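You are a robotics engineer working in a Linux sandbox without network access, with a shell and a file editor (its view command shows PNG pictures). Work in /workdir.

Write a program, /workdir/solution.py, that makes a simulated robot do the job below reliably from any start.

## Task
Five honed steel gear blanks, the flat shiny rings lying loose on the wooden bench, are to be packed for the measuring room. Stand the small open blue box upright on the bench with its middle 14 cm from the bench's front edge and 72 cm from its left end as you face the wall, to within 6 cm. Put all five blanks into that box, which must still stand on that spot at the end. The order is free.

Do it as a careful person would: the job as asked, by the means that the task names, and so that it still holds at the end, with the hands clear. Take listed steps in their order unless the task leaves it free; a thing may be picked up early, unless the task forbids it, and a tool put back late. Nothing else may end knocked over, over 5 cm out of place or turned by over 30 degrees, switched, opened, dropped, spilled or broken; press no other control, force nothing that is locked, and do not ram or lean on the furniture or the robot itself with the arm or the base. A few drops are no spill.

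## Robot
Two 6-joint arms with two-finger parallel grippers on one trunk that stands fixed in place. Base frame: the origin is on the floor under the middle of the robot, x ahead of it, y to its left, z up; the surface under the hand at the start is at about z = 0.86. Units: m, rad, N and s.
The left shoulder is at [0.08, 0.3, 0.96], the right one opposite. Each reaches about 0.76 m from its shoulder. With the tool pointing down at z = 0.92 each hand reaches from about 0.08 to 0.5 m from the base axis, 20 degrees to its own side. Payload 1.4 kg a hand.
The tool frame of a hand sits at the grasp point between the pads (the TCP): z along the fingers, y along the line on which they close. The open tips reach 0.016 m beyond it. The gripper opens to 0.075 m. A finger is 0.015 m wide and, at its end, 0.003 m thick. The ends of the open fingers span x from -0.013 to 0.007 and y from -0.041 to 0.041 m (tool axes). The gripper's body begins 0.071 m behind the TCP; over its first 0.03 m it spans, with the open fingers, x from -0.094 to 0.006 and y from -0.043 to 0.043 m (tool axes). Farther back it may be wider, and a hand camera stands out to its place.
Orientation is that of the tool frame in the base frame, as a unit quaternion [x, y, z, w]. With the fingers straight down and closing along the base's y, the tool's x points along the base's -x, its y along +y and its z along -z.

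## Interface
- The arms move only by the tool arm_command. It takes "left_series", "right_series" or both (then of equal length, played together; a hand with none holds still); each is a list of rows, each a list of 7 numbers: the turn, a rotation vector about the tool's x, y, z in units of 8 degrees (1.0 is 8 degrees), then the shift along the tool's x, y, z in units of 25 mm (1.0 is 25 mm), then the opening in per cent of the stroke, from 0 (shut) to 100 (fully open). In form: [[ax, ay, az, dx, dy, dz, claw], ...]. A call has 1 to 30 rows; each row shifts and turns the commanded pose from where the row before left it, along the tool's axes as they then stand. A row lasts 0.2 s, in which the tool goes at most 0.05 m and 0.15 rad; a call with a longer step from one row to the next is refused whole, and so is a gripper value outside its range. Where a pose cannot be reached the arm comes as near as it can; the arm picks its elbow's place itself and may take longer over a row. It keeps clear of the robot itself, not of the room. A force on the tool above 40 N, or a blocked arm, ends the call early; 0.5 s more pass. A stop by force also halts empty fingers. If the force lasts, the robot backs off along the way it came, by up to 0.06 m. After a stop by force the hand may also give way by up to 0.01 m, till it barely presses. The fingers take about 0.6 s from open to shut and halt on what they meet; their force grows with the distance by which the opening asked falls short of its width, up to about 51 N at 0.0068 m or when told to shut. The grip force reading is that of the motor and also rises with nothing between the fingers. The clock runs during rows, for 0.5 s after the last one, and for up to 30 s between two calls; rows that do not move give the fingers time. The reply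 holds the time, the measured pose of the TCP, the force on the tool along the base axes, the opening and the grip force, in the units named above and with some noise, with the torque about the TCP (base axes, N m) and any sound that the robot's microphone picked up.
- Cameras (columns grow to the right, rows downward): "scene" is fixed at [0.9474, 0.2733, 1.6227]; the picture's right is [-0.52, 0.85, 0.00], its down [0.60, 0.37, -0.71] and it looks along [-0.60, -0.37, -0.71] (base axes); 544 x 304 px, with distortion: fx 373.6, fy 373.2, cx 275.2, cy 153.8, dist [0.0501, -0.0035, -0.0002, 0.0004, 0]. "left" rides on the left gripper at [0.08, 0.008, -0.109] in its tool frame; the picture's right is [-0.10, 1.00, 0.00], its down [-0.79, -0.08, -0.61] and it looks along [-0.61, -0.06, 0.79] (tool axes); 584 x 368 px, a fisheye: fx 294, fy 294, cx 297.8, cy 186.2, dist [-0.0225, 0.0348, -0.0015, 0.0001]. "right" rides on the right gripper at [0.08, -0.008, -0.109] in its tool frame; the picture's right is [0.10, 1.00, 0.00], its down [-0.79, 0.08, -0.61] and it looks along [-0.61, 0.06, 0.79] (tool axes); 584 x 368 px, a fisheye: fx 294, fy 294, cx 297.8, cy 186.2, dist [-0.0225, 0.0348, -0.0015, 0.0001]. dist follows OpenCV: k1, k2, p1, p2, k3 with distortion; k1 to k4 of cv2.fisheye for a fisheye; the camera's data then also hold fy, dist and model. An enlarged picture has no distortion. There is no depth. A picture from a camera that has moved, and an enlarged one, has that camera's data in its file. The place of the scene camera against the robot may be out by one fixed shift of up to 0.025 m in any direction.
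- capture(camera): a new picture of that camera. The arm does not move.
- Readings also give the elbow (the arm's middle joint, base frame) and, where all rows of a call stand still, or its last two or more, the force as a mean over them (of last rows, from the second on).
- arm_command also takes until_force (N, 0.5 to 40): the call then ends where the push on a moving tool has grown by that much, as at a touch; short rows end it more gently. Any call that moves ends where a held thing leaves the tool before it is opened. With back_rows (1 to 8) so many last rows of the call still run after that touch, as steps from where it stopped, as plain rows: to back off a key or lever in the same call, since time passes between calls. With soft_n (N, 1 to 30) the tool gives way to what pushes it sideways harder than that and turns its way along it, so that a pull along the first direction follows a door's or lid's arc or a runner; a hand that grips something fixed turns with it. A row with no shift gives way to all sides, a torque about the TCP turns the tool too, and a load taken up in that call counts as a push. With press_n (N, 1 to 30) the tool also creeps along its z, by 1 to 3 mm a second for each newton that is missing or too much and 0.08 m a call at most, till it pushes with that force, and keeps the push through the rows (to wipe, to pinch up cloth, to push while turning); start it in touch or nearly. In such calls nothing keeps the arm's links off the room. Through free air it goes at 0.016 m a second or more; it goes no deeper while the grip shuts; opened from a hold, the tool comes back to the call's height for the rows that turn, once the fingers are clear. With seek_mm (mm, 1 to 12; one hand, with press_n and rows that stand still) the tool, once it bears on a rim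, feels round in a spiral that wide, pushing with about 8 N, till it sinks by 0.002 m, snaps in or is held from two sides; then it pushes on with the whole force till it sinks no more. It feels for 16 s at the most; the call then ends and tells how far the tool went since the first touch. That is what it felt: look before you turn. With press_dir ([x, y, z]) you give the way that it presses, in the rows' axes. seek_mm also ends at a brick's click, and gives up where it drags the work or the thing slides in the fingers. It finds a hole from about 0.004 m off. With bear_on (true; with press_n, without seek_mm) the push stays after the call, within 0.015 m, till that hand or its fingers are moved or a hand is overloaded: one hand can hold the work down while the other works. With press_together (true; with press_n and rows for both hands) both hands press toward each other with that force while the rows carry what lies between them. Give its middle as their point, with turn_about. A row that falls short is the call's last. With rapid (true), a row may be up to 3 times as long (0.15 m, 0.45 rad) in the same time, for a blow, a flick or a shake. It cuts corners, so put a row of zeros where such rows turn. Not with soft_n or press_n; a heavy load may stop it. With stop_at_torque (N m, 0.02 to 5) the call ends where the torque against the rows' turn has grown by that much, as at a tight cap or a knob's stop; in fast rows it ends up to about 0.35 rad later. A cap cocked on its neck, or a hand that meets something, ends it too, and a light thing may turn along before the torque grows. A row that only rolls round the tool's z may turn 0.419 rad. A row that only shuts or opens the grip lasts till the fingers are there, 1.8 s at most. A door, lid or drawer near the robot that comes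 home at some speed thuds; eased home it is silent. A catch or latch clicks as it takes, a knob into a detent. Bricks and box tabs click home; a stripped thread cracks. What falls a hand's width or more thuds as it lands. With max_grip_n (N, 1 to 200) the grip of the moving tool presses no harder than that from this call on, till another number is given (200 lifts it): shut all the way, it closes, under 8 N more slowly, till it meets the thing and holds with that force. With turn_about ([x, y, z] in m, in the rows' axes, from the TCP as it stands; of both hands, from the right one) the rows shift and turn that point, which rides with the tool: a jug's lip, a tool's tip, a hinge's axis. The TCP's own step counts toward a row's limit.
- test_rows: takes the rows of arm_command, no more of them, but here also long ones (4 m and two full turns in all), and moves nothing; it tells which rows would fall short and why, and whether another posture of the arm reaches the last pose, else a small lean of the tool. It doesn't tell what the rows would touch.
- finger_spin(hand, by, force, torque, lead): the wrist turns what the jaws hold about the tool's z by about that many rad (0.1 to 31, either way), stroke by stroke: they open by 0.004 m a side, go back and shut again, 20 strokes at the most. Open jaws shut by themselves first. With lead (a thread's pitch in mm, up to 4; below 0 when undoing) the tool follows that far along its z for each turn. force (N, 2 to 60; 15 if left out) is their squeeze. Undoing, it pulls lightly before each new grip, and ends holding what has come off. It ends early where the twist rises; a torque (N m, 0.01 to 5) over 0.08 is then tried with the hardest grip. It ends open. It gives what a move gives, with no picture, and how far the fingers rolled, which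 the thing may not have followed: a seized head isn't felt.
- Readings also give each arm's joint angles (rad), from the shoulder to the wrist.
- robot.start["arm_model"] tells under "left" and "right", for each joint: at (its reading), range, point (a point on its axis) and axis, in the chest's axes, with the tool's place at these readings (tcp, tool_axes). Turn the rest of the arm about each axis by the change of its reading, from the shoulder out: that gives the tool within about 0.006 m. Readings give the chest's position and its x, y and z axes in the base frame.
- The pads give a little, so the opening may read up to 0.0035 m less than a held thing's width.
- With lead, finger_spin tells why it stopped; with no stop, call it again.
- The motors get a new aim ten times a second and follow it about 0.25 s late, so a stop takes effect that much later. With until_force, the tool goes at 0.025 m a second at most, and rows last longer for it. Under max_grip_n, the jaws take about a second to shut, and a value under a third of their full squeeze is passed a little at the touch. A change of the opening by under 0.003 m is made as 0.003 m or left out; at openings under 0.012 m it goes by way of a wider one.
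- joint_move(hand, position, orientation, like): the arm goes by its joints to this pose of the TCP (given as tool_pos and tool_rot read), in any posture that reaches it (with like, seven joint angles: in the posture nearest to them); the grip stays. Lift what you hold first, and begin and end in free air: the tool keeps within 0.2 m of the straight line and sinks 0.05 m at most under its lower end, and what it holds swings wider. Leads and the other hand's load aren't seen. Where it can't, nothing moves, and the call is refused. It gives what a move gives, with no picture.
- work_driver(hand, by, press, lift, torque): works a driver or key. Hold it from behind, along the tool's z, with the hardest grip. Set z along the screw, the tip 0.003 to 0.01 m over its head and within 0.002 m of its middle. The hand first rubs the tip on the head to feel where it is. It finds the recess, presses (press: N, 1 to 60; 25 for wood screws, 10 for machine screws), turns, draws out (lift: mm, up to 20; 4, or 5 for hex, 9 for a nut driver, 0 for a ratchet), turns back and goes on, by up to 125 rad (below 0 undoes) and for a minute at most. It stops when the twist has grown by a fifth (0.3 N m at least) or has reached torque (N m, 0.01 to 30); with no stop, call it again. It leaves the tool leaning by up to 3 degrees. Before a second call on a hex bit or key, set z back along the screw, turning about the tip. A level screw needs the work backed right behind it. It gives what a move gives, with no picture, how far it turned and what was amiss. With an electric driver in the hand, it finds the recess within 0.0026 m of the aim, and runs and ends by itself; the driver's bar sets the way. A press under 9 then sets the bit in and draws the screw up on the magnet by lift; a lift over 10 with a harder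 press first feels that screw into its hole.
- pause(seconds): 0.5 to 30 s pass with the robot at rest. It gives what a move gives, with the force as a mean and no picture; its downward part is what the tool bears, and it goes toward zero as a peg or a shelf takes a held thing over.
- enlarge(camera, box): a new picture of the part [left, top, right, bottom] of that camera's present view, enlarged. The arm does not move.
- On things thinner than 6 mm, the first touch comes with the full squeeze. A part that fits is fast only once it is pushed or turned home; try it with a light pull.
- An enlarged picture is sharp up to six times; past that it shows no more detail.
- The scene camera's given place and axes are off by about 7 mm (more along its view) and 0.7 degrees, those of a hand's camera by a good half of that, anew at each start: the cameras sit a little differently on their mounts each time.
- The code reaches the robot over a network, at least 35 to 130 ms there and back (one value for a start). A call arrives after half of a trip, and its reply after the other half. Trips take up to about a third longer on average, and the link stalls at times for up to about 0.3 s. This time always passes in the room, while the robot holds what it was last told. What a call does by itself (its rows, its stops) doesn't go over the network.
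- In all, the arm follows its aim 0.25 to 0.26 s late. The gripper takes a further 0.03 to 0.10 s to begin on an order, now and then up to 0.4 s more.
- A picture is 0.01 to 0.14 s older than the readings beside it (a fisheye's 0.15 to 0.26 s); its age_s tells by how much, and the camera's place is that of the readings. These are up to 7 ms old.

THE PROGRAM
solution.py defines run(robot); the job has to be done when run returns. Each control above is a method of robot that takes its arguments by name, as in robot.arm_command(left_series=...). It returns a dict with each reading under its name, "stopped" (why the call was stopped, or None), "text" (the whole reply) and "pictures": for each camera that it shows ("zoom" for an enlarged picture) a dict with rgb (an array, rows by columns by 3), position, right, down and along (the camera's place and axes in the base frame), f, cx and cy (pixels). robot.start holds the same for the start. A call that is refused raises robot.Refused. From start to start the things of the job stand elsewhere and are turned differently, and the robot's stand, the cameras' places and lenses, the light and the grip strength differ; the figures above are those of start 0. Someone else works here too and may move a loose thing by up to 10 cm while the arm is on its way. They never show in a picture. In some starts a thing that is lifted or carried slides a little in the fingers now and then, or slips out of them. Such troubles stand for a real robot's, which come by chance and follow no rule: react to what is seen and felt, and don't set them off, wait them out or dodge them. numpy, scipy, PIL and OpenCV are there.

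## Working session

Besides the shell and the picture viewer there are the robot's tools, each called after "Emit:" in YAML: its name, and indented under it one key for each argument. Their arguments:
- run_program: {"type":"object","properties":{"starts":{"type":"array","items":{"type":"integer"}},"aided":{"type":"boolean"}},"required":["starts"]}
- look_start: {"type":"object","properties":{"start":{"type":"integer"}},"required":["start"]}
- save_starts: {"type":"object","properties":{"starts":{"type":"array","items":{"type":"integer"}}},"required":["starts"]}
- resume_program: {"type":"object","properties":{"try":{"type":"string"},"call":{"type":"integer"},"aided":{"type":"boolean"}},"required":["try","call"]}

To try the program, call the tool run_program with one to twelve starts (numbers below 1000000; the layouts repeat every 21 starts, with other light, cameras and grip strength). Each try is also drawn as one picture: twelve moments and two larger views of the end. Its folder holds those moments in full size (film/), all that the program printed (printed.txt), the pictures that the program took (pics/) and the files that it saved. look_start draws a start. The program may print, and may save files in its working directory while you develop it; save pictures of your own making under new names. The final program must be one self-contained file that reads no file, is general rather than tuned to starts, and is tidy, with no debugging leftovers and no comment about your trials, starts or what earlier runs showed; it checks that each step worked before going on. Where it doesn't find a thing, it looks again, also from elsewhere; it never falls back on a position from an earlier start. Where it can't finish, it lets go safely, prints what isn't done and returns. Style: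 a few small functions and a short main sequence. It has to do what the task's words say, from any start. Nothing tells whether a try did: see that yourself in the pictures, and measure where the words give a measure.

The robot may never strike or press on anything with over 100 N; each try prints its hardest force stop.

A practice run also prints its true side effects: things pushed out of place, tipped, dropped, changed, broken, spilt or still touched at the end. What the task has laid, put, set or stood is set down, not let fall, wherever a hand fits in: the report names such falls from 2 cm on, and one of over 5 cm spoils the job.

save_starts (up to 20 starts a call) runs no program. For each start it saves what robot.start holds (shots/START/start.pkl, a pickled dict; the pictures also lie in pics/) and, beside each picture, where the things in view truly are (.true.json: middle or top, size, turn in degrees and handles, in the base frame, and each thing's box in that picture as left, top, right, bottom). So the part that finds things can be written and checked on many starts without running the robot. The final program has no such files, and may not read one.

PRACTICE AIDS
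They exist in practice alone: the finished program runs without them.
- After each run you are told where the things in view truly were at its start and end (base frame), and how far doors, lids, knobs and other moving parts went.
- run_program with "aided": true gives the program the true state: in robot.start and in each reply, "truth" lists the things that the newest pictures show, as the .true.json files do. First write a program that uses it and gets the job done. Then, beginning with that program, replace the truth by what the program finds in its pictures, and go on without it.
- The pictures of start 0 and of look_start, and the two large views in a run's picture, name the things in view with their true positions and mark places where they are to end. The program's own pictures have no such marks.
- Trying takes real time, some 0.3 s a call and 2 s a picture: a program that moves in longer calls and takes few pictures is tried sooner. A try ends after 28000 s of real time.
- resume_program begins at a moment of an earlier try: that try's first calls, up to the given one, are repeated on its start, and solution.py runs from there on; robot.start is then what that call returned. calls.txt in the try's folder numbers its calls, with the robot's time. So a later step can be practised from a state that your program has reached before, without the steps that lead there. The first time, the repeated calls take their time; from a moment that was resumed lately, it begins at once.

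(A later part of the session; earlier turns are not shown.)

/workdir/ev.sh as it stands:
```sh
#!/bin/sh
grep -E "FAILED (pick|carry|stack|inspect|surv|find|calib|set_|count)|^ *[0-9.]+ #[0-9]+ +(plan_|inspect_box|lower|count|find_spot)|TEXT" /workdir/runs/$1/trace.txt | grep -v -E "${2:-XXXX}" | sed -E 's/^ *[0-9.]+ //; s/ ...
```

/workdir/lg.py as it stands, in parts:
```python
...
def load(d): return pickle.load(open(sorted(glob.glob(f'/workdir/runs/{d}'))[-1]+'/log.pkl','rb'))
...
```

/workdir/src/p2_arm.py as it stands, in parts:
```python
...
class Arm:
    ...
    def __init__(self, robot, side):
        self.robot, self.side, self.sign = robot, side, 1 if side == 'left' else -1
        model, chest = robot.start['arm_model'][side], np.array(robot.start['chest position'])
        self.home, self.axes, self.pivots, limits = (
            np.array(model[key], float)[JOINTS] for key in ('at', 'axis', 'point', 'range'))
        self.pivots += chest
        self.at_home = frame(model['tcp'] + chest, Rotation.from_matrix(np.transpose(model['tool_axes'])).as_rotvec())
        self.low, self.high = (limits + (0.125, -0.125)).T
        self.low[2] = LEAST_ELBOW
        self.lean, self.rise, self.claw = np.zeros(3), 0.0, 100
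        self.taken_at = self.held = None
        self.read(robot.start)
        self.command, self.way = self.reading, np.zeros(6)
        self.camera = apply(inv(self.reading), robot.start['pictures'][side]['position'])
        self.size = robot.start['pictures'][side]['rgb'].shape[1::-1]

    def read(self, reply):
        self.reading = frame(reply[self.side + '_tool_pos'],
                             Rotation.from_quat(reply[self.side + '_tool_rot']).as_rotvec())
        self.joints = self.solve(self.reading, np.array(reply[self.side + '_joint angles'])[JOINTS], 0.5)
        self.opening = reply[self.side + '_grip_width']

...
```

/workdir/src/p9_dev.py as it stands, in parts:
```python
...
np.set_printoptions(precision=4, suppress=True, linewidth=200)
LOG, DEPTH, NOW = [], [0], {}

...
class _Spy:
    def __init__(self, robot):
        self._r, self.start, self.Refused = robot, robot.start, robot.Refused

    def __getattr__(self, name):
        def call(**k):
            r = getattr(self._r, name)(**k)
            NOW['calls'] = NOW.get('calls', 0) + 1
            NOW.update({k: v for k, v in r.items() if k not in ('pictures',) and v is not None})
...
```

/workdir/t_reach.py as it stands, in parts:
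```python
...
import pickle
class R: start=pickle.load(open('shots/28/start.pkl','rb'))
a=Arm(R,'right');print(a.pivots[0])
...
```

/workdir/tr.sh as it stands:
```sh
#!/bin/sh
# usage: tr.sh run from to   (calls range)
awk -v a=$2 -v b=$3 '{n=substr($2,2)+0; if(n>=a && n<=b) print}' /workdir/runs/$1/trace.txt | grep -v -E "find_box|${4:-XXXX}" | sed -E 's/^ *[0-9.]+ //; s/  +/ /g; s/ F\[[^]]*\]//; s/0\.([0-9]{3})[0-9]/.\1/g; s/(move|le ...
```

Emit:
run_program:
  starts: [27,28,8,9,11,13]
  aided: true

```text
start 27: the program ran to its end; ended at 458 s after 314 calls; force stops 0; side effects: none; picture: runs/015_start27/film.png
truly, at the start (base frame, m): sample box middle [0.628, -0.061, 0.9], turned 37.0 degrees; checking bench top top [0.69, -0.13, 0.86], turned 90.0 degrees; honed gear blank middle [0.359, 0.278, 0.866], turned -98.0 degrees; honed gear blank middle [0.468, 0.22, 0.866], turned 85.0 degrees; honed gear blank middle [0.334, -0.23, 0.866], turned -94.0 degrees; honed gear blank middle [0.523, -0.225, 0.866], turned -142.0 degrees; honed gear blank middle [0.409, 0.097, 0.866], turned 105.0 degrees; green peg tray middle [0.635, -0.465, 0.893], turned -90.0 degrees; blue peg tray middle [0.635, 0.205, 0.893], turned -90.0 degrees; sponge middle [0.635, 0.45, 0.876]; top bench drawer middle [0.496, -0.62, 0.71], slid to 0.0 (shut 0.0, open 0.42)
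truly, at the end (base frame, m): sample box middle [0.446, -0.054, 0.9], turned 1.0 degrees; checking bench top top [0.69, -0.13, 0.86], turned 90.0 degrees; honed gear blank middle [0.446, -0.062, 0.917], turned -91.0 degrees; honed gear blank middle [0.444, -0.065, 0.905], turned 92.0 degrees; honed gear blank middle [0.447, -0.041, 0.882], turned -99.0 degrees; honed gear blank middle [0.449, -0.071, 0.87], turned -145.0 degrees; honed gear blank middle [0.446, -0.067, 0.893], turned 81.0 degrees; sponge middle [0.635, 0.45, 0.876]; blue peg tray middle [0.635, 0.205, 0.893], turned -90.0 degrees; green peg tray middle [0.635, -0.465, 0.893], turned -90.0 degrees
truly, parts that move: top bench drawer slides from 0 (shut) to 420 (open) mm: 0 at the start, 0 to 0 on the way, 0 at the end; gauge plunger slides from 0 (shut) to 28 (open) mm: -0 at the start, -0 to -0 on the way, -0 at the end; parts scale tare button slides from 0 (shut) to 2 (open) mm: -0 at the start, -0 to -0 on the way, -0 at the end; demagnetiser switch turns from 0 (shut) to 90 (open) degrees: 0 at the start, 0 to 0 on the way, 0 at the end
a blank is no longer where it was seen
Done: the box stands on its spot with all five blanks in it.
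time 458.2 calls 314 pictures 72

start 28: the program ran to its end; ended at 458 s after 305 calls; force stops 0; side effects: none; picture: runs/015_start28/film.png
truly, at the start (base frame, m): sample box middle [0.728, -0.061, 0.9], turned 88.0 degrees; checking bench top top [0.79, -0.08, 0.86], turned 90.0 degrees; honed gear blank middle [0.434, 0.166, 0.866], turned 176.0 degrees; honed gear blank middle [0.602, 0.24, 0.866], turned 116.0 degrees; honed gear blank middle [0.42, -0.159, 0.866], turned 0.0 degrees; honed gear blank middle [0.592, -0.226, 0.866], turned -161.0 degrees; honed gear blank middle [0.54, 0.121, 0.866], turned 90.0 degrees; top bench drawer middle [0.596, -0.57, 0.71], slid to 0.0 (shut 0.0, open 0.42); blue peg tray middle [0.79, 0.226, 0.893], turned -90.0 degrees; green peg tray middle [0.79, -0.444, 0.893], turned -90.0 degrees; sponge middle [0.79, 0.471, 0.876]
truly, at the end (base frame, m): sample box middle [0.525, 0.0, 0.9], turned -179.0 degrees; checking bench top top [0.79, -0.08, 0.86], turned 90.0 degrees; honed gear blank middle [0.528, -0.012, 0.893], turned -177.0 degrees; honed gear blank middle [0.526, -0.008, 0.905], turned 120.0 degrees; honed gear blank middle [0.526, 0.014, 0.882], turned -15.0 degrees; honed gear blank middle [0.528, 0.019, 0.87], turned -179.0 degrees; honed gear blank middle [0.521, -0.004, 0.917], turned 96.0 degrees
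truly, parts that move: top bench drawer slides from 0 (shut) to 420 (open) mm: 0 at the start, 0 to 0 on the way, 0 at the end; gauge plunger slides from 0 (shut) to 28 (open) mm: -0 at the start, -0 to -0 on the way, -0 at the end; demagnetiser switch turns from 0 (shut) to 90 (open) degrees: 0 at the start, 0 to 0 on the way, 0 at the end; parts scale tare button slides from 0 (shut) to 2 (open) mm: -0 at the start, -0 to -0 on the way, -0 at the end
Done: the box stands on its spot with all five blanks in it.
time 457.4 calls 305 pictures 67

start 8: the program ran to its end; ended at 509 s after 348 calls; force stops 0; side effects: none; picture: runs/015_start8/film.png
truly, at the start (base frame, m): sample box middle [0.684, -0.156, 0.9], turned -42.0 degrees; checking bench top top [0.74, -0.18, 0.86], turned 90.0 degrees; honed gear blank middle [0.373, 0.207, 0.866], turned 92.0 degrees; honed gear blank middle [0.505, 0.229, 0.866], turned -19.0 degrees; honed gear blank middle [0.381, -0.248, 0.866], turned 78.0 degrees; honed gear blank middle [0.5, -0.323, 0.866], turned 14.0 degrees; honed gear blank middle [0.401, 0.069, 0.866], turned -88.0 degrees; sponge middle [0.682, 0.4, 0.876]; blue peg tray middle [0.682, 0.155, 0.893], turned -90.0 degrees; green peg tray middle [0.682, -0.515, 0.893], turned -90.0 degrees
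truly, at the end (base frame, m): sample box middle [0.485, -0.098, 0.9], turned 2.0 degrees; checking bench top top [0.74, -0.18, 0.86], turned 90.0 degrees; honed gear blank middle [0.489, -0.087, 0.905], turned 58.0 degrees; honed gear blank middle [0.487, -0.11, 0.917], turned 1.0 degrees; honed gear blank middle [0.486, -0.087, 0.893], turned 3.0 degrees; sponge middle [0.682, 0.4, 0.876]
truly, parts that move: top bench drawer slides from 0 (shut) to 420 (open) mm: 0 at the start, 0 to 0 on the way, 0 at the end; parts scale tare button slides from 0 (shut) to 2 (open) mm: -0 at the start, -0 to -0 on the way, -0 at the end; gauge plunger slides from 0 (shut) to 28 (open) mm: -0 at the start, -0 to -0 on the way, -0 at the end; demagnetiser switch turns from 0 (shut) to 90 (open) degrees: 0 at the start, 0 to 0 on the way, 0 at the end
stopped in row 2 (right hand): the held thing left the tool; the commanded pose is now the measured one
stopped in row 2 (right hand): the held thing left the tool; the commanded pose is now the measured one
Done: the box stands on its spot with all five blanks in it.
time 508.5 calls 348 pictures 80

start 9: the program ran to its end; ended at 423 s after 289 calls; force stops 0; side effects: none; picture: runs/015_start9/film.png
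truly, at the start (base frame, m): sample box middle [0.693, -0.046, 0.9], turned -29.0 degrees; checking bench top top [0.74, -0.08, 0.86], turned 90.0 degrees; honed gear blank middle [0.374, 0.24, 0.866], turned 90.0 degrees; honed gear blank middle [0.503, 0.278, 0.866], turned -47.0 degrees; honed gear blank middle [0.396, -0.285, 0.866], turned -157.0 degrees; honed gear blank middle [0.543, -0.176, 0.866], turned 136.0 degrees; honed gear blank middle [0.437, 0.141, 0.866], turned 179.0 degrees; blue peg tray middle [0.684, 0.255, 0.893], turned -90.0 degrees; green peg tray middle [0.684, -0.415, 0.893], turned -90.0 degrees; top bench drawer middle [0.546, -0.57, 0.71], slid to 0.0 (shut 0.0, open 0.42); sponge middle [0.684, 0.5, 0.876]
truly, at the end (base frame, m): sample box middle [0.49, -0.004, 0.9], turned 1.0 degrees; checking bench top top [0.74, -0.08, 0.86], turned 90.0 degrees; honed gear blank middle [0.492, -0.01, 0.917], turned 96.0 degrees; honed gear blank middle [0.491, -0.014, 0.905], turned -43.0 degrees; honed gear blank middle [0.492, 0.009, 0.882], turned -161.0 degrees; honed gear blank middle [0.491, -0.014, 0.893], turned -168.0 degrees; blue peg tray middle [0.684, 0.255, 0.893], turned -90.0 degrees; green peg tray middle [0.684, -0.415, 0.893], turned -90.0 degrees
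truly, parts that move: top bench drawer slides from 0 (shut) to 420 (open) mm: 0 at the start, 0 to 0 on the way, 0 at the end; parts scale tare button slides from 0 (shut) to 2 (open) mm: -0 at the start, -0 to -0 on the way, -0 at the end; gauge plunger slides from 0 (shut) to 28 (open) mm: -0 at the start, -0 to -0 on the way, -0 at the end; demagnetiser switch turns from 0 (shut) to 90 (open) degrees: 0 at the start, 0 to 0 on the way, 0 at the end
Done: the box stands on its spot with all five blanks in it.
time 422.9 calls 289 pictures 64

start 11: the program ran to its end; ended at 462 s after 306 calls; force stops 0; side effects: none; picture: runs/015_start11/film.png
truly, at the start (base frame, m): sample box middle [0.678, 0.069, 0.9], turned -89.0 degrees; checking bench top top [0.74, 0.02, 0.86], turned 90.0 degrees; honed gear blank middle [0.421, 0.345, 0.866], turned 174.0 degrees; honed gear blank middle [0.535, 0.327, 0.866], turned 172.0 degrees; honed gear blank middle [0.381, -0.196, 0.866], turned 120.0 degrees; honed gear blank middle [0.551, -0.223, 0.866], turned -174.0 degrees; honed gear blank middle [0.49, 0.222, 0.866], turned 90.0 degrees; top bench drawer middle [0.546, -0.47, 0.71], slid to 0.0 (shut 0.0, open 0.42); green peg tray middle [0.74, -0.343, 0.893], turned -90.0 degrees; middle bench drawer middle [0.539, -0.47, 0.512], slid to 0.0 (shut 0.0, open 0.42); blue peg tray middle [0.74, 0.327, 0.893], turned -90.0 degrees
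truly, at the end (base frame, m): sample box middle [0.488, 0.092, 0.9], turned -179.0 degrees; checking bench top top [0.74, 0.02, 0.86], turned 90.0 degrees; honed gear blank middle [0.491, 0.11, 0.87], turned 168.0 degrees; honed gear blank middle [0.494, 0.08, 0.906], turned 150.0 degrees; honed gear blank middle [0.49, 0.102, 0.917], turned 177.0 degrees; honed gear blank middle [0.487, 0.078, 0.894], turned 94.0 degrees
truly, parts that move: top bench drawer slides from 0 (shut) to 420 (open) mm: 0 at the start, 0 to 0 on the way, 0 at the end; middle bench drawer slides from 0 (shut) to 420 (open) mm: 0 at the start, 0 to 0 on the way, 0 at the end; gauge plunger slides from 0 (shut) to 28 (open) mm: -0 at the start, -0 to -0 on the way, -0 at the end; parts scale tare button slides from 0 (shut) to 2 (open) mm: -0 at the start, -0 to -0 on the way, -0 at the end; demagnetiser switch turns from 0 (shut) to 90 (open) degrees: 0 at the start, 0 to 0 on the way, 0 at the end
a blank is no longer where it was seen
Done: the box stands on its spot with all five blanks in it.
time 462.0 calls 306 pictures 72

start 13: the program ran to its end; ended at 411 s after 287 calls; force stops 0; side effects: none; picture: runs/015_start13/film.png
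truly, at the start (base frame, m): sample box middle [0.631, -0.06, 0.9], turned -112.0 degrees; checking bench top top [0.79, -0.13, 0.86], turned 90.0 degrees; honed gear blank middle [0.439, 0.303, 0.866], turned 160.0 degrees; honed gear blank middle [0.59, 0.262, 0.866], turned -97.0 degrees; honed gear blank middle [0.444, -0.198, 0.866], turned -115.0 degrees; honed gear blank middle [0.595, -0.23, 0.866], turned -176.0 degrees; honed gear blank middle [0.55, 0.108, 0.866], turned 175.0 degrees; blue peg tray middle [0.79, 0.24, 0.893], turned -90.0 degrees; green peg tray middle [0.79, -0.43, 0.893], turned -90.0 degrees; top bench drawer middle [0.596, -0.62, 0.71], slid to 0.0 (shut 0.0, open 0.42); sponge middle [0.79, 0.485, 0.876]
truly, at the end (base frame, m): sample box middle [0.542, -0.052, 0.9], turned 180.0 degrees; checking bench top top [0.79, -0.13, 0.86], turned 90.0 degrees; honed gear blank middle [0.547, -0.065, 0.893], turned 160.0 degrees; honed gear blank middle [0.545, -0.061, 0.917], turned -92.0 degrees; honed gear blank middle [0.543, -0.034, 0.881], turned 179.0 degrees; honed gear blank middle [0.542, -0.065, 0.905], turned -173.0 degrees
truly, parts that move: top bench drawer slides from 0 (shut) to 420 (open) mm: 0 at the start, 0 to 0 on the way, 0 at the end; gauge plunger slides from 0 (shut) to 28 (open) mm: -0 at the start, -0 to -0 on the way, -0 at the end; parts scale tare button slides from 0 (shut) to 2 (open) mm: -0 at the start, -0 to -0 on the way, -0 at the end; demagnetiser switch turns from 0 (shut) to 90 (open) degrees: 0 at the start, 0 to 0 on the way, 0 at the end
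Done: the box stands on its spot with all five blanks in it.
time 410.8 calls 287 pictures 64
```

```bash
cd /workdir; ./ev.sh 015_start28 "lower|plan_pick"; echo; ./ev.sh 015_start8 "lower"; echo; ./ev.sh 015_start27 "lower|plan_pick"; grep -H CAL runs/015_*/trace.txt | sed -E 's/runs\///; s/\/trace.txt: *[0-9.]+ / /; s/ +calibrate CAL//'
```

```text
#26 inspect_box (left, [.728 -.078 .860 y88.1])
#33 find_spot [.526 .009]
#42 inspect_box (right, [.735 -.076 .860 y84.8])
#47 plan_box (right, (3, -1, 1.1170, .000), [.526 -.010 .860 y180.0])
#80 inspect_box (left, [.525 -.017 .860 y0.8])
#300 inspect_box (right, [.531 -.008 .860 y-2.3])

#25 inspect_box (left, [.691 -.155 .860 y139.5])
#32 find_spot [ .481 -.108]
#41 inspect_box (right, [.689 -.169 .860 y134.6])
#46 plan_box (right, (3, 1, .907, .000), [.481 -.108 .860 y180.0])
#74 inspect_box (right, [.492 -.108 .860 y-1.7])
#79 plan_pick (right, [.389 -.251 .872], (.072, .384, -1))
#119 plan_pick (right, [.493 -.327 .872], (-.031, .384, 1))
#133 TEXT right joints allow a turn about the tool's z of: [2.094, -2.094] | stopped in row 2 (right hand): the held thing left the tool
#133 FAILED pick_blank stopped in row 2 (right hand): the held thing left the tool
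#144 inspect_box (right, [.493 -.108 .860 y-1.6])
#149 plan_pick (right, [.402 .069 .872], (.412, .384, 1))
#166 TEXT right joints allow a turn about the tool's z of: [1.222, -2.967] | stopped in row 2 (right hand): the held thing left the tool
#166 FAILED stack_blank stopped in row 2 (right hand): the held thing left the tool
#177 inspect_box (right, [.493 -.108 .860 y-1.5])
#182 plan_pick (right, [.411 .041 .872], (.385, .384, -1))
#222 plan_pick (right, [.492 -.329 .872], (-.034, .384, -1))
#263 plan_pick (right, [.374 .207 .872], (.508, .663, -1))
#303 plan_pick (left, [.506 .228 .872], (-.079, .785, 1))
#343 inspect_box (right, [.494 -.108 .860 y-1.5])

#25 inspect_box (left, [.632 -.061 .860 y37.8])
#32 find_spot [ 0.439 -.050]
#41 inspect_box (right, [.630 -.056 .860 y35.4])
#46 plan_box (right, (0, 1, .698, .000), [.439 -.050 .860])
#76 inspect_box (right, [.448 -.047 .860 y0.6])
#131 FAILED pick_blank a blank is no longer where it was seen
#140 inspect_box (right, [.449 -.047 .860 y0.4])
#309 inspect_box (right, [.450 -.050 .860 y0.3])
015_start11 #10 left [ 0.0004 -0.0013  0.0001]
015_start11 #17 right [ 0.     -0.0002 -0.0058]
015_start13 #10 left [0.0024 0.0025 0.0032]
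015_start13 #17 right [-0.003   0.003  -0.0009]
015_start27 #10 left [-0.0014 -0.001   0.0053]
015_start27 #17 right [ 0.0041  0.0006 -0.0047]
015_start28 #11 left [ 0.0008 -0.0011  0.0003]
015_start28 #18 right [ 0.0066  0.0009 -0.0053]
015_start8 #10 left [-0.0008 -0.0008  0.0003]
015_start8 #17 right [ 0.0036  0.007  -0.002 ]
015_start9 #10 left [ 0.0031 -0.002  -0.0034]
015_start9 #17 right [ 0.0036 -0.0011  0.0013]
```

View /workdir/runs/015_start28/film.png

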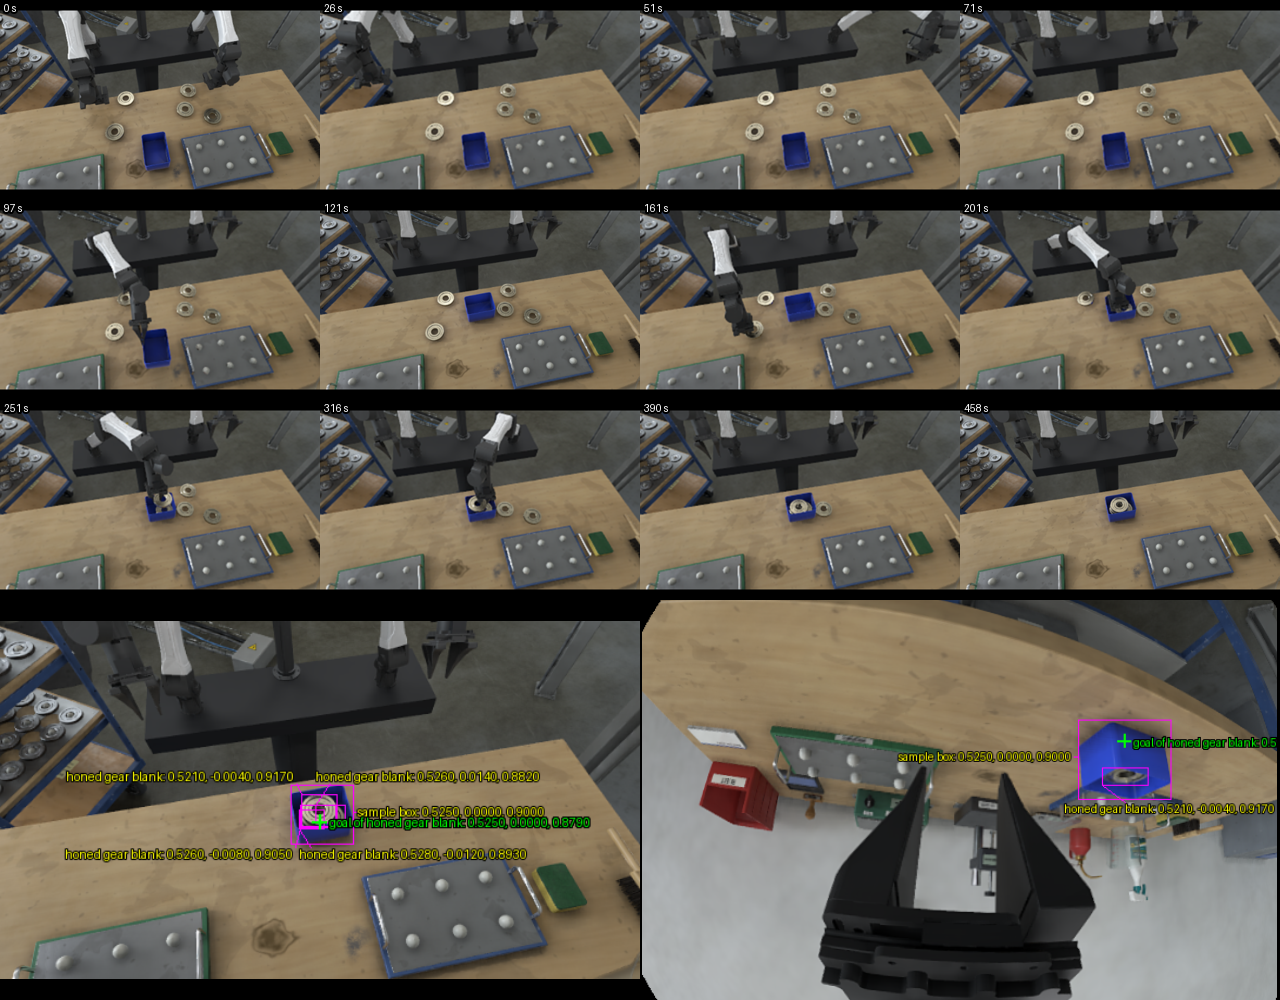

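```bash
cd /workdir; ./ev.sh 014_start28 "lower|plan_pick" | head -12; sed -n '1,3p;50,75p' runs/014_start28/calls.txt | cut -c1-120; cat build.sh
```

```text
#26 inspect_box (left, [.728 -.077 .860 y88.1])
#33 find_spot [.526 .007]
#42 inspect_box (right, [.735 -.076 .860 y84.8])
#47 plan_box (right, (-.090, 1.1170, -1), 3.1416)
#55 FAILED carry_box the box is no longer where it was seen
#63 inspect_box (right, [.816 -.089 .860 y84.0])
#68 plan_box (right, (-.104, 1.1170, -1), 3.1416)
#76 FAILED carry_box the box is no longer where it was seen
#84 inspect_box (right, [.816 -.089 .860 y83.9])
#89 plan_box (right, (-.106, 1.1170, -1), 3.1416)
#97 FAILED carry_box the box is no longer where it was seen
#105 inspect_box (right, [.816 -.089 .860 y83.9])
1 2.0 s arm_command
2 4.9 s arm_command
3 6.0 s arm_command
50 81.8 s capture
51 85.0 s arm_command
52 86.3 s arm_command
53 87.3 s arm_command
54 88.5 s pause
55 88.6 s capture
56 94.2 s arm_command
57 94.4 s capture
58 98.5 s arm_command
59 99.7 s pause
60 99.8 s capture
61 101.3 s arm_command
62 102.4 s pause
63 102.6 s capture
64 106.7 s arm_command
65 107.8 s pause
66 108.0 s capture
67 109.5 s pause
68 109.6 s capture
69 115.4 s arm_command
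70 116.6 s pause
71 116.7 s capture
72 120.7 s arm_command
73 122.0 s arm_command
74 123.0 s arm_command
75 124.2 s pause
#!/bin/sh
cd /workdir
cat src/p1_see.py src/p2_arm.py src/p3_job.py > core.py
if [ "$1" = final ]; then cp core.py solution.py; else cat core.py src/p9_dev.py > solution.py; fi
python -c "import ast;ast.parse(open('solution.py').read())"
```

```bash
cd /workdir; python - <<'E'
import pickle,json,numpy as np
s=pickle.load(open('shots/28/start.pkl','rb'))
print(list(s.keys()))
am=json.dumps(s['arm_model'],default=lambda x:np.asarray(x).tolist())
p='src/p9_dev.py'; t=open(p).read()
t=t.replace('''        self._r, self.start, self.Refused = robot, robot.start, robot.Refused
''','''        self._r, self.start, self.Refused = robot, robot.start, robot.Refused
        if self.start.get('time', 0) > 1:
            pause = robot.pause(seconds=0.5)
            pics = {c: robot.capture(camera=c)['pictures'][c] for c in ('left', 'right')}
            self.start = {'arm_model': %s, 'chest position': %s, **robot.start, **pause, 'pictures': pics}
''' % (am, list(map(float,s['chest position']))))
open(p,'w').write(t)
E
./build.sh
```

```text
['stopped', 'text', 'time', 'left_tool_pos', 'left_tool_rot', 'left_contact_force', 'left_ft_torque', 'left_grip_width', 'left_finger_force', 'left_joint angles', 'left_elbow', 'right_tool_pos', 'right_tool_rot', 'right_contact_force', 'right_ft_torque', 'right_grip_width', 'right_finger_force', 'right_joint angles', 'right_elbow', 'chest position', 'chest axes', 'pictures', 'arm_model']
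```

Emit:
resume_program:
  try: "014_start28"
  call: 56
  aided: true

```text
start 28: the program ran to its end; ended at 96 s after 3 calls; force stops 0; side effects: none; picture: runs/016_start28/film.png
truly, at the start (base frame, m): sample box middle [0.728, -0.061, 0.9], turned 88.0 degrees; checking bench top top [0.79, -0.08, 0.86], turned 90.0 degrees; honed gear blank middle [0.434, 0.166, 0.866], turned 176.0 degrees; honed gear blank middle [0.602, 0.24, 0.866], turned 116.0 degrees; honed gear blank middle [0.42, -0.159, 0.866], turned 0.0 degrees; honed gear blank middle [0.592, -0.226, 0.866], turned -161.0 degrees; honed gear blank middle [0.54, 0.121, 0.866], turned 90.0 degrees; top bench drawer middle [0.596, -0.57, 0.71], slid to 0.0 (shut 0.0, open 0.42); blue peg tray middle [0.79, 0.226, 0.893], turned -90.0 degrees; green peg tray middle [0.79, -0.444, 0.893], turned -90.0 degrees; sponge middle [0.79, 0.471, 0.876]
truly, at the end (base frame, m): sample box middle [0.807, -0.071, 0.9], turned 87.0 degrees; checking bench top top [0.79, -0.08, 0.86], turned 90.0 degrees; honed gear blank middle [0.434, 0.166, 0.866], turned 176.0 degrees; honed gear blank middle [0.602, 0.24, 0.866], turned 116.0 degrees; honed gear blank middle [0.42, -0.159, 0.866], turned 0.0 degrees; honed gear blank middle [0.592, -0.226, 0.866], turned -161.0 degrees; honed gear blank middle [0.54, 0.121, 0.866], turned 90.0 degrees
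truly, parts that move: top bench drawer slides from 0 (shut) to 420 (open) mm: 0 at the start, 0 to 0 on the way, 0 at the end; gauge plunger slides from 0 (shut) to 28 (open) mm: -0 at the start, -0 to -0 on the way, -0 at the end; demagnetiser switch turns from 0 (shut) to 90 (open) degrees: 0 at the start, 0 to 0 on the way, 0 at the end
                                                                                                                                                                                                                                                                                                                                                                                                                                                                                                                                              ^^^^^
NameError: name 'false' is not defined. Did you mean: 'self.false'?

time None calls None pictures 0
```

```bash
cd /workdir; sed -i 's/^LOG, DEPTH, NOW = \[\], \[0\], {}/LOG, DEPTH, NOW = [], [0], {}\nfalse, true, null = False, True, None/' src/p9_dev.py; ./build.sh
```

```text
(no output)
```

Emit:
resume_program:
  try: "014_start28"
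  call: 56
  aided: true

```text
start 28: the program ran to its end; ended at 547 s after 306 calls; force stops 0; side effects: none; picture: runs/017_start28/film.png
truly, at the start (base frame, m): sample box middle [0.728, -0.061, 0.9], turned 88.0 degrees; checking bench top top [0.79, -0.08, 0.86], turned 90.0 degrees; honed gear blank middle [0.434, 0.166, 0.866], turned 176.0 degrees; honed gear blank middle [0.602, 0.24, 0.866], turned 116.0 degrees; honed gear blank middle [0.42, -0.159, 0.866], turned 0.0 degrees; honed gear blank middle [0.592, -0.226, 0.866], turned -161.0 degrees; honed gear blank middle [0.54, 0.121, 0.866], turned 90.0 degrees; top bench drawer middle [0.596, -0.57, 0.71], slid to 0.0 (shut 0.0, open 0.42); blue peg tray middle [0.79, 0.226, 0.893], turned -90.0 degrees; green peg tray middle [0.79, -0.444, 0.893], turned -90.0 degrees; sponge middle [0.79, 0.471, 0.876]
truly, at the end (base frame, m): sample box middle [0.528, -0.007, 0.9], turned -180.0 degrees; checking bench top top [0.79, -0.08, 0.86], turned 90.0 degrees; honed gear blank middle [0.529, -0.019, 0.882], turned 121.0 degrees; honed gear blank middle [0.528, -0.016, 0.906], turned 26.0 degrees; honed gear blank middle [0.528, 0.005, 0.917], turned -178.0 degrees; honed gear blank middle [0.523, -0.018, 0.894], turned 100.0 degrees
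truly, parts that move: top bench drawer slides from 0 (shut) to 420 (open) mm: 0 at the start, 0 to 0 on the way, 0 at the end; gauge plunger slides from 0 (shut) to 28 (open) mm: -0 at the start, -0 to -0 on the way, -0 at the end; demagnetiser switch turns from 0 (shut) to 90 (open) degrees: 0 at the start, 0 to 0 on the way, 0 at the end; parts scale tare button slides from 0 (shut) to 2 (open) mm: -0 at the start, -0 to -0 on the way, -0 at the end
Done: the box stands on its spot with all five blanks in it.
time 547.2 calls 303 pictures 65
```

```bash
cd /workdir; ./ev.sh 017_start28 "lower|plan_pick" | head -12; ./tr.sh 017_start28 44 80 | head -50
```

```text
#22 inspect_box (left, [.806 -.088 .860 y87.3])
#29 find_spot [.524 .007]
#38 inspect_box (right, [.815 -.090 .860 y83.9])
#43 plan_box (right, (3, -1, 1.2566, .300), [.524 -.012 .860 y180.0])
#81 inspect_box (right, [.529 -.016 .860 y-2.6])
#298 inspect_box (right, [.535 -.018 .860 y-2.7])
#44 move <.561 -.161 1.0100 y15.5 t33.0 r0.0> miss [-1.6 2.1 -1.6] 0.5 w.030
#46 look L14 None
#46 level_by [.809 -.090 .862 y82.1 n0.9,1.1] lean [-3.3 -3.5] rise .000
#47 move <.762 -.129 .985 y9.3 t72.0 r0.0> miss [-0.3 1.5 1.3] 4.2 w.030
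#50 move <.762 -.129 .983 y9.3 t72.0 r0.0> miss [-0.2 -1.4 1.2] 4.4 w.030
#52 look L15 None
#52 level_by [.824 -.072 .854 y82.1 n-0.9,-0.9] lean [-3.9 -2.4] rise .008
#55 move <.773 -.116 .983 y9.3 t72.0 r0.0> miss [-1.3 -0.3 -0.5] 7.1 w.030
#57 look L16 None
#57 level_by [.819 -.074 .859 y86.6 n-0.1,-0.2] lean [-4.1 -2.2] rise .009
#61 move <.773 -.120 .938 y13.8 t72.0 r0.0> miss [0.1 2.1 3. ] 3.2 w.030
#62 grip w.002 f58.7
#64 move <.773 -.117 .972 y14.6 t75.4 r0.2> miss [-0.5 0.4 1. ] 2.5 w.002
#65 move <.706 -.117 .972 y14.6 t75.4 r0.2> miss [ 0.2 -1.2 1.3] 0.5 w.002
#67 move <.572 -.055 .972 y90.0 t72.0 r0.0> miss [-0.3 0.3 2.7] 0.2 w.002
#68 move <.572 -.055 .960 y90.0 t72.0 r0.0> miss [-2.2 -0.6 0.7] 0.8 w.002
#69 move <.572 -.055 .947 y90.0 t72.0 r0.0> miss [-2.5 1.8 11.4] 1.1 w.002
#70 move <.572 -.055 .945 y90.0 t72.0 r0.0> miss [0.1 1.1 9.8] 1.6 w.002
#70 lower .012
#71 relax <.571 -.052 .956 y90.8 t73.9 r0.1>
#72 grip w.010 f0.0
#73 move <.571 -.052 .985 y90.9 t73.9 r0.1> miss [-1.8 0.1 -3. ] 0.5 w.010
#73 set_down None
#73 carry_box None
#74 move <.300 -.330 1.0800 y8.6 t33.8 r0.0> miss [-0.7 -1.1 4.6] 0.7 w.010
#74 BEGIN inspect_box (., (left, right), [.815 -.090 .860 y83.9 n0.0,0.0])
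#76 move <.414 -.058 1.0100 y34.3 t33.0 r0.0> miss [-0.8 0.3 0.6] 0.6 w.010
#78 look L18 None
#79 move <.439 -.067 1.0100 y31.4 t33.0 r0.0> miss [-0.4 0.5 -1.1] 0.5 w.010
```

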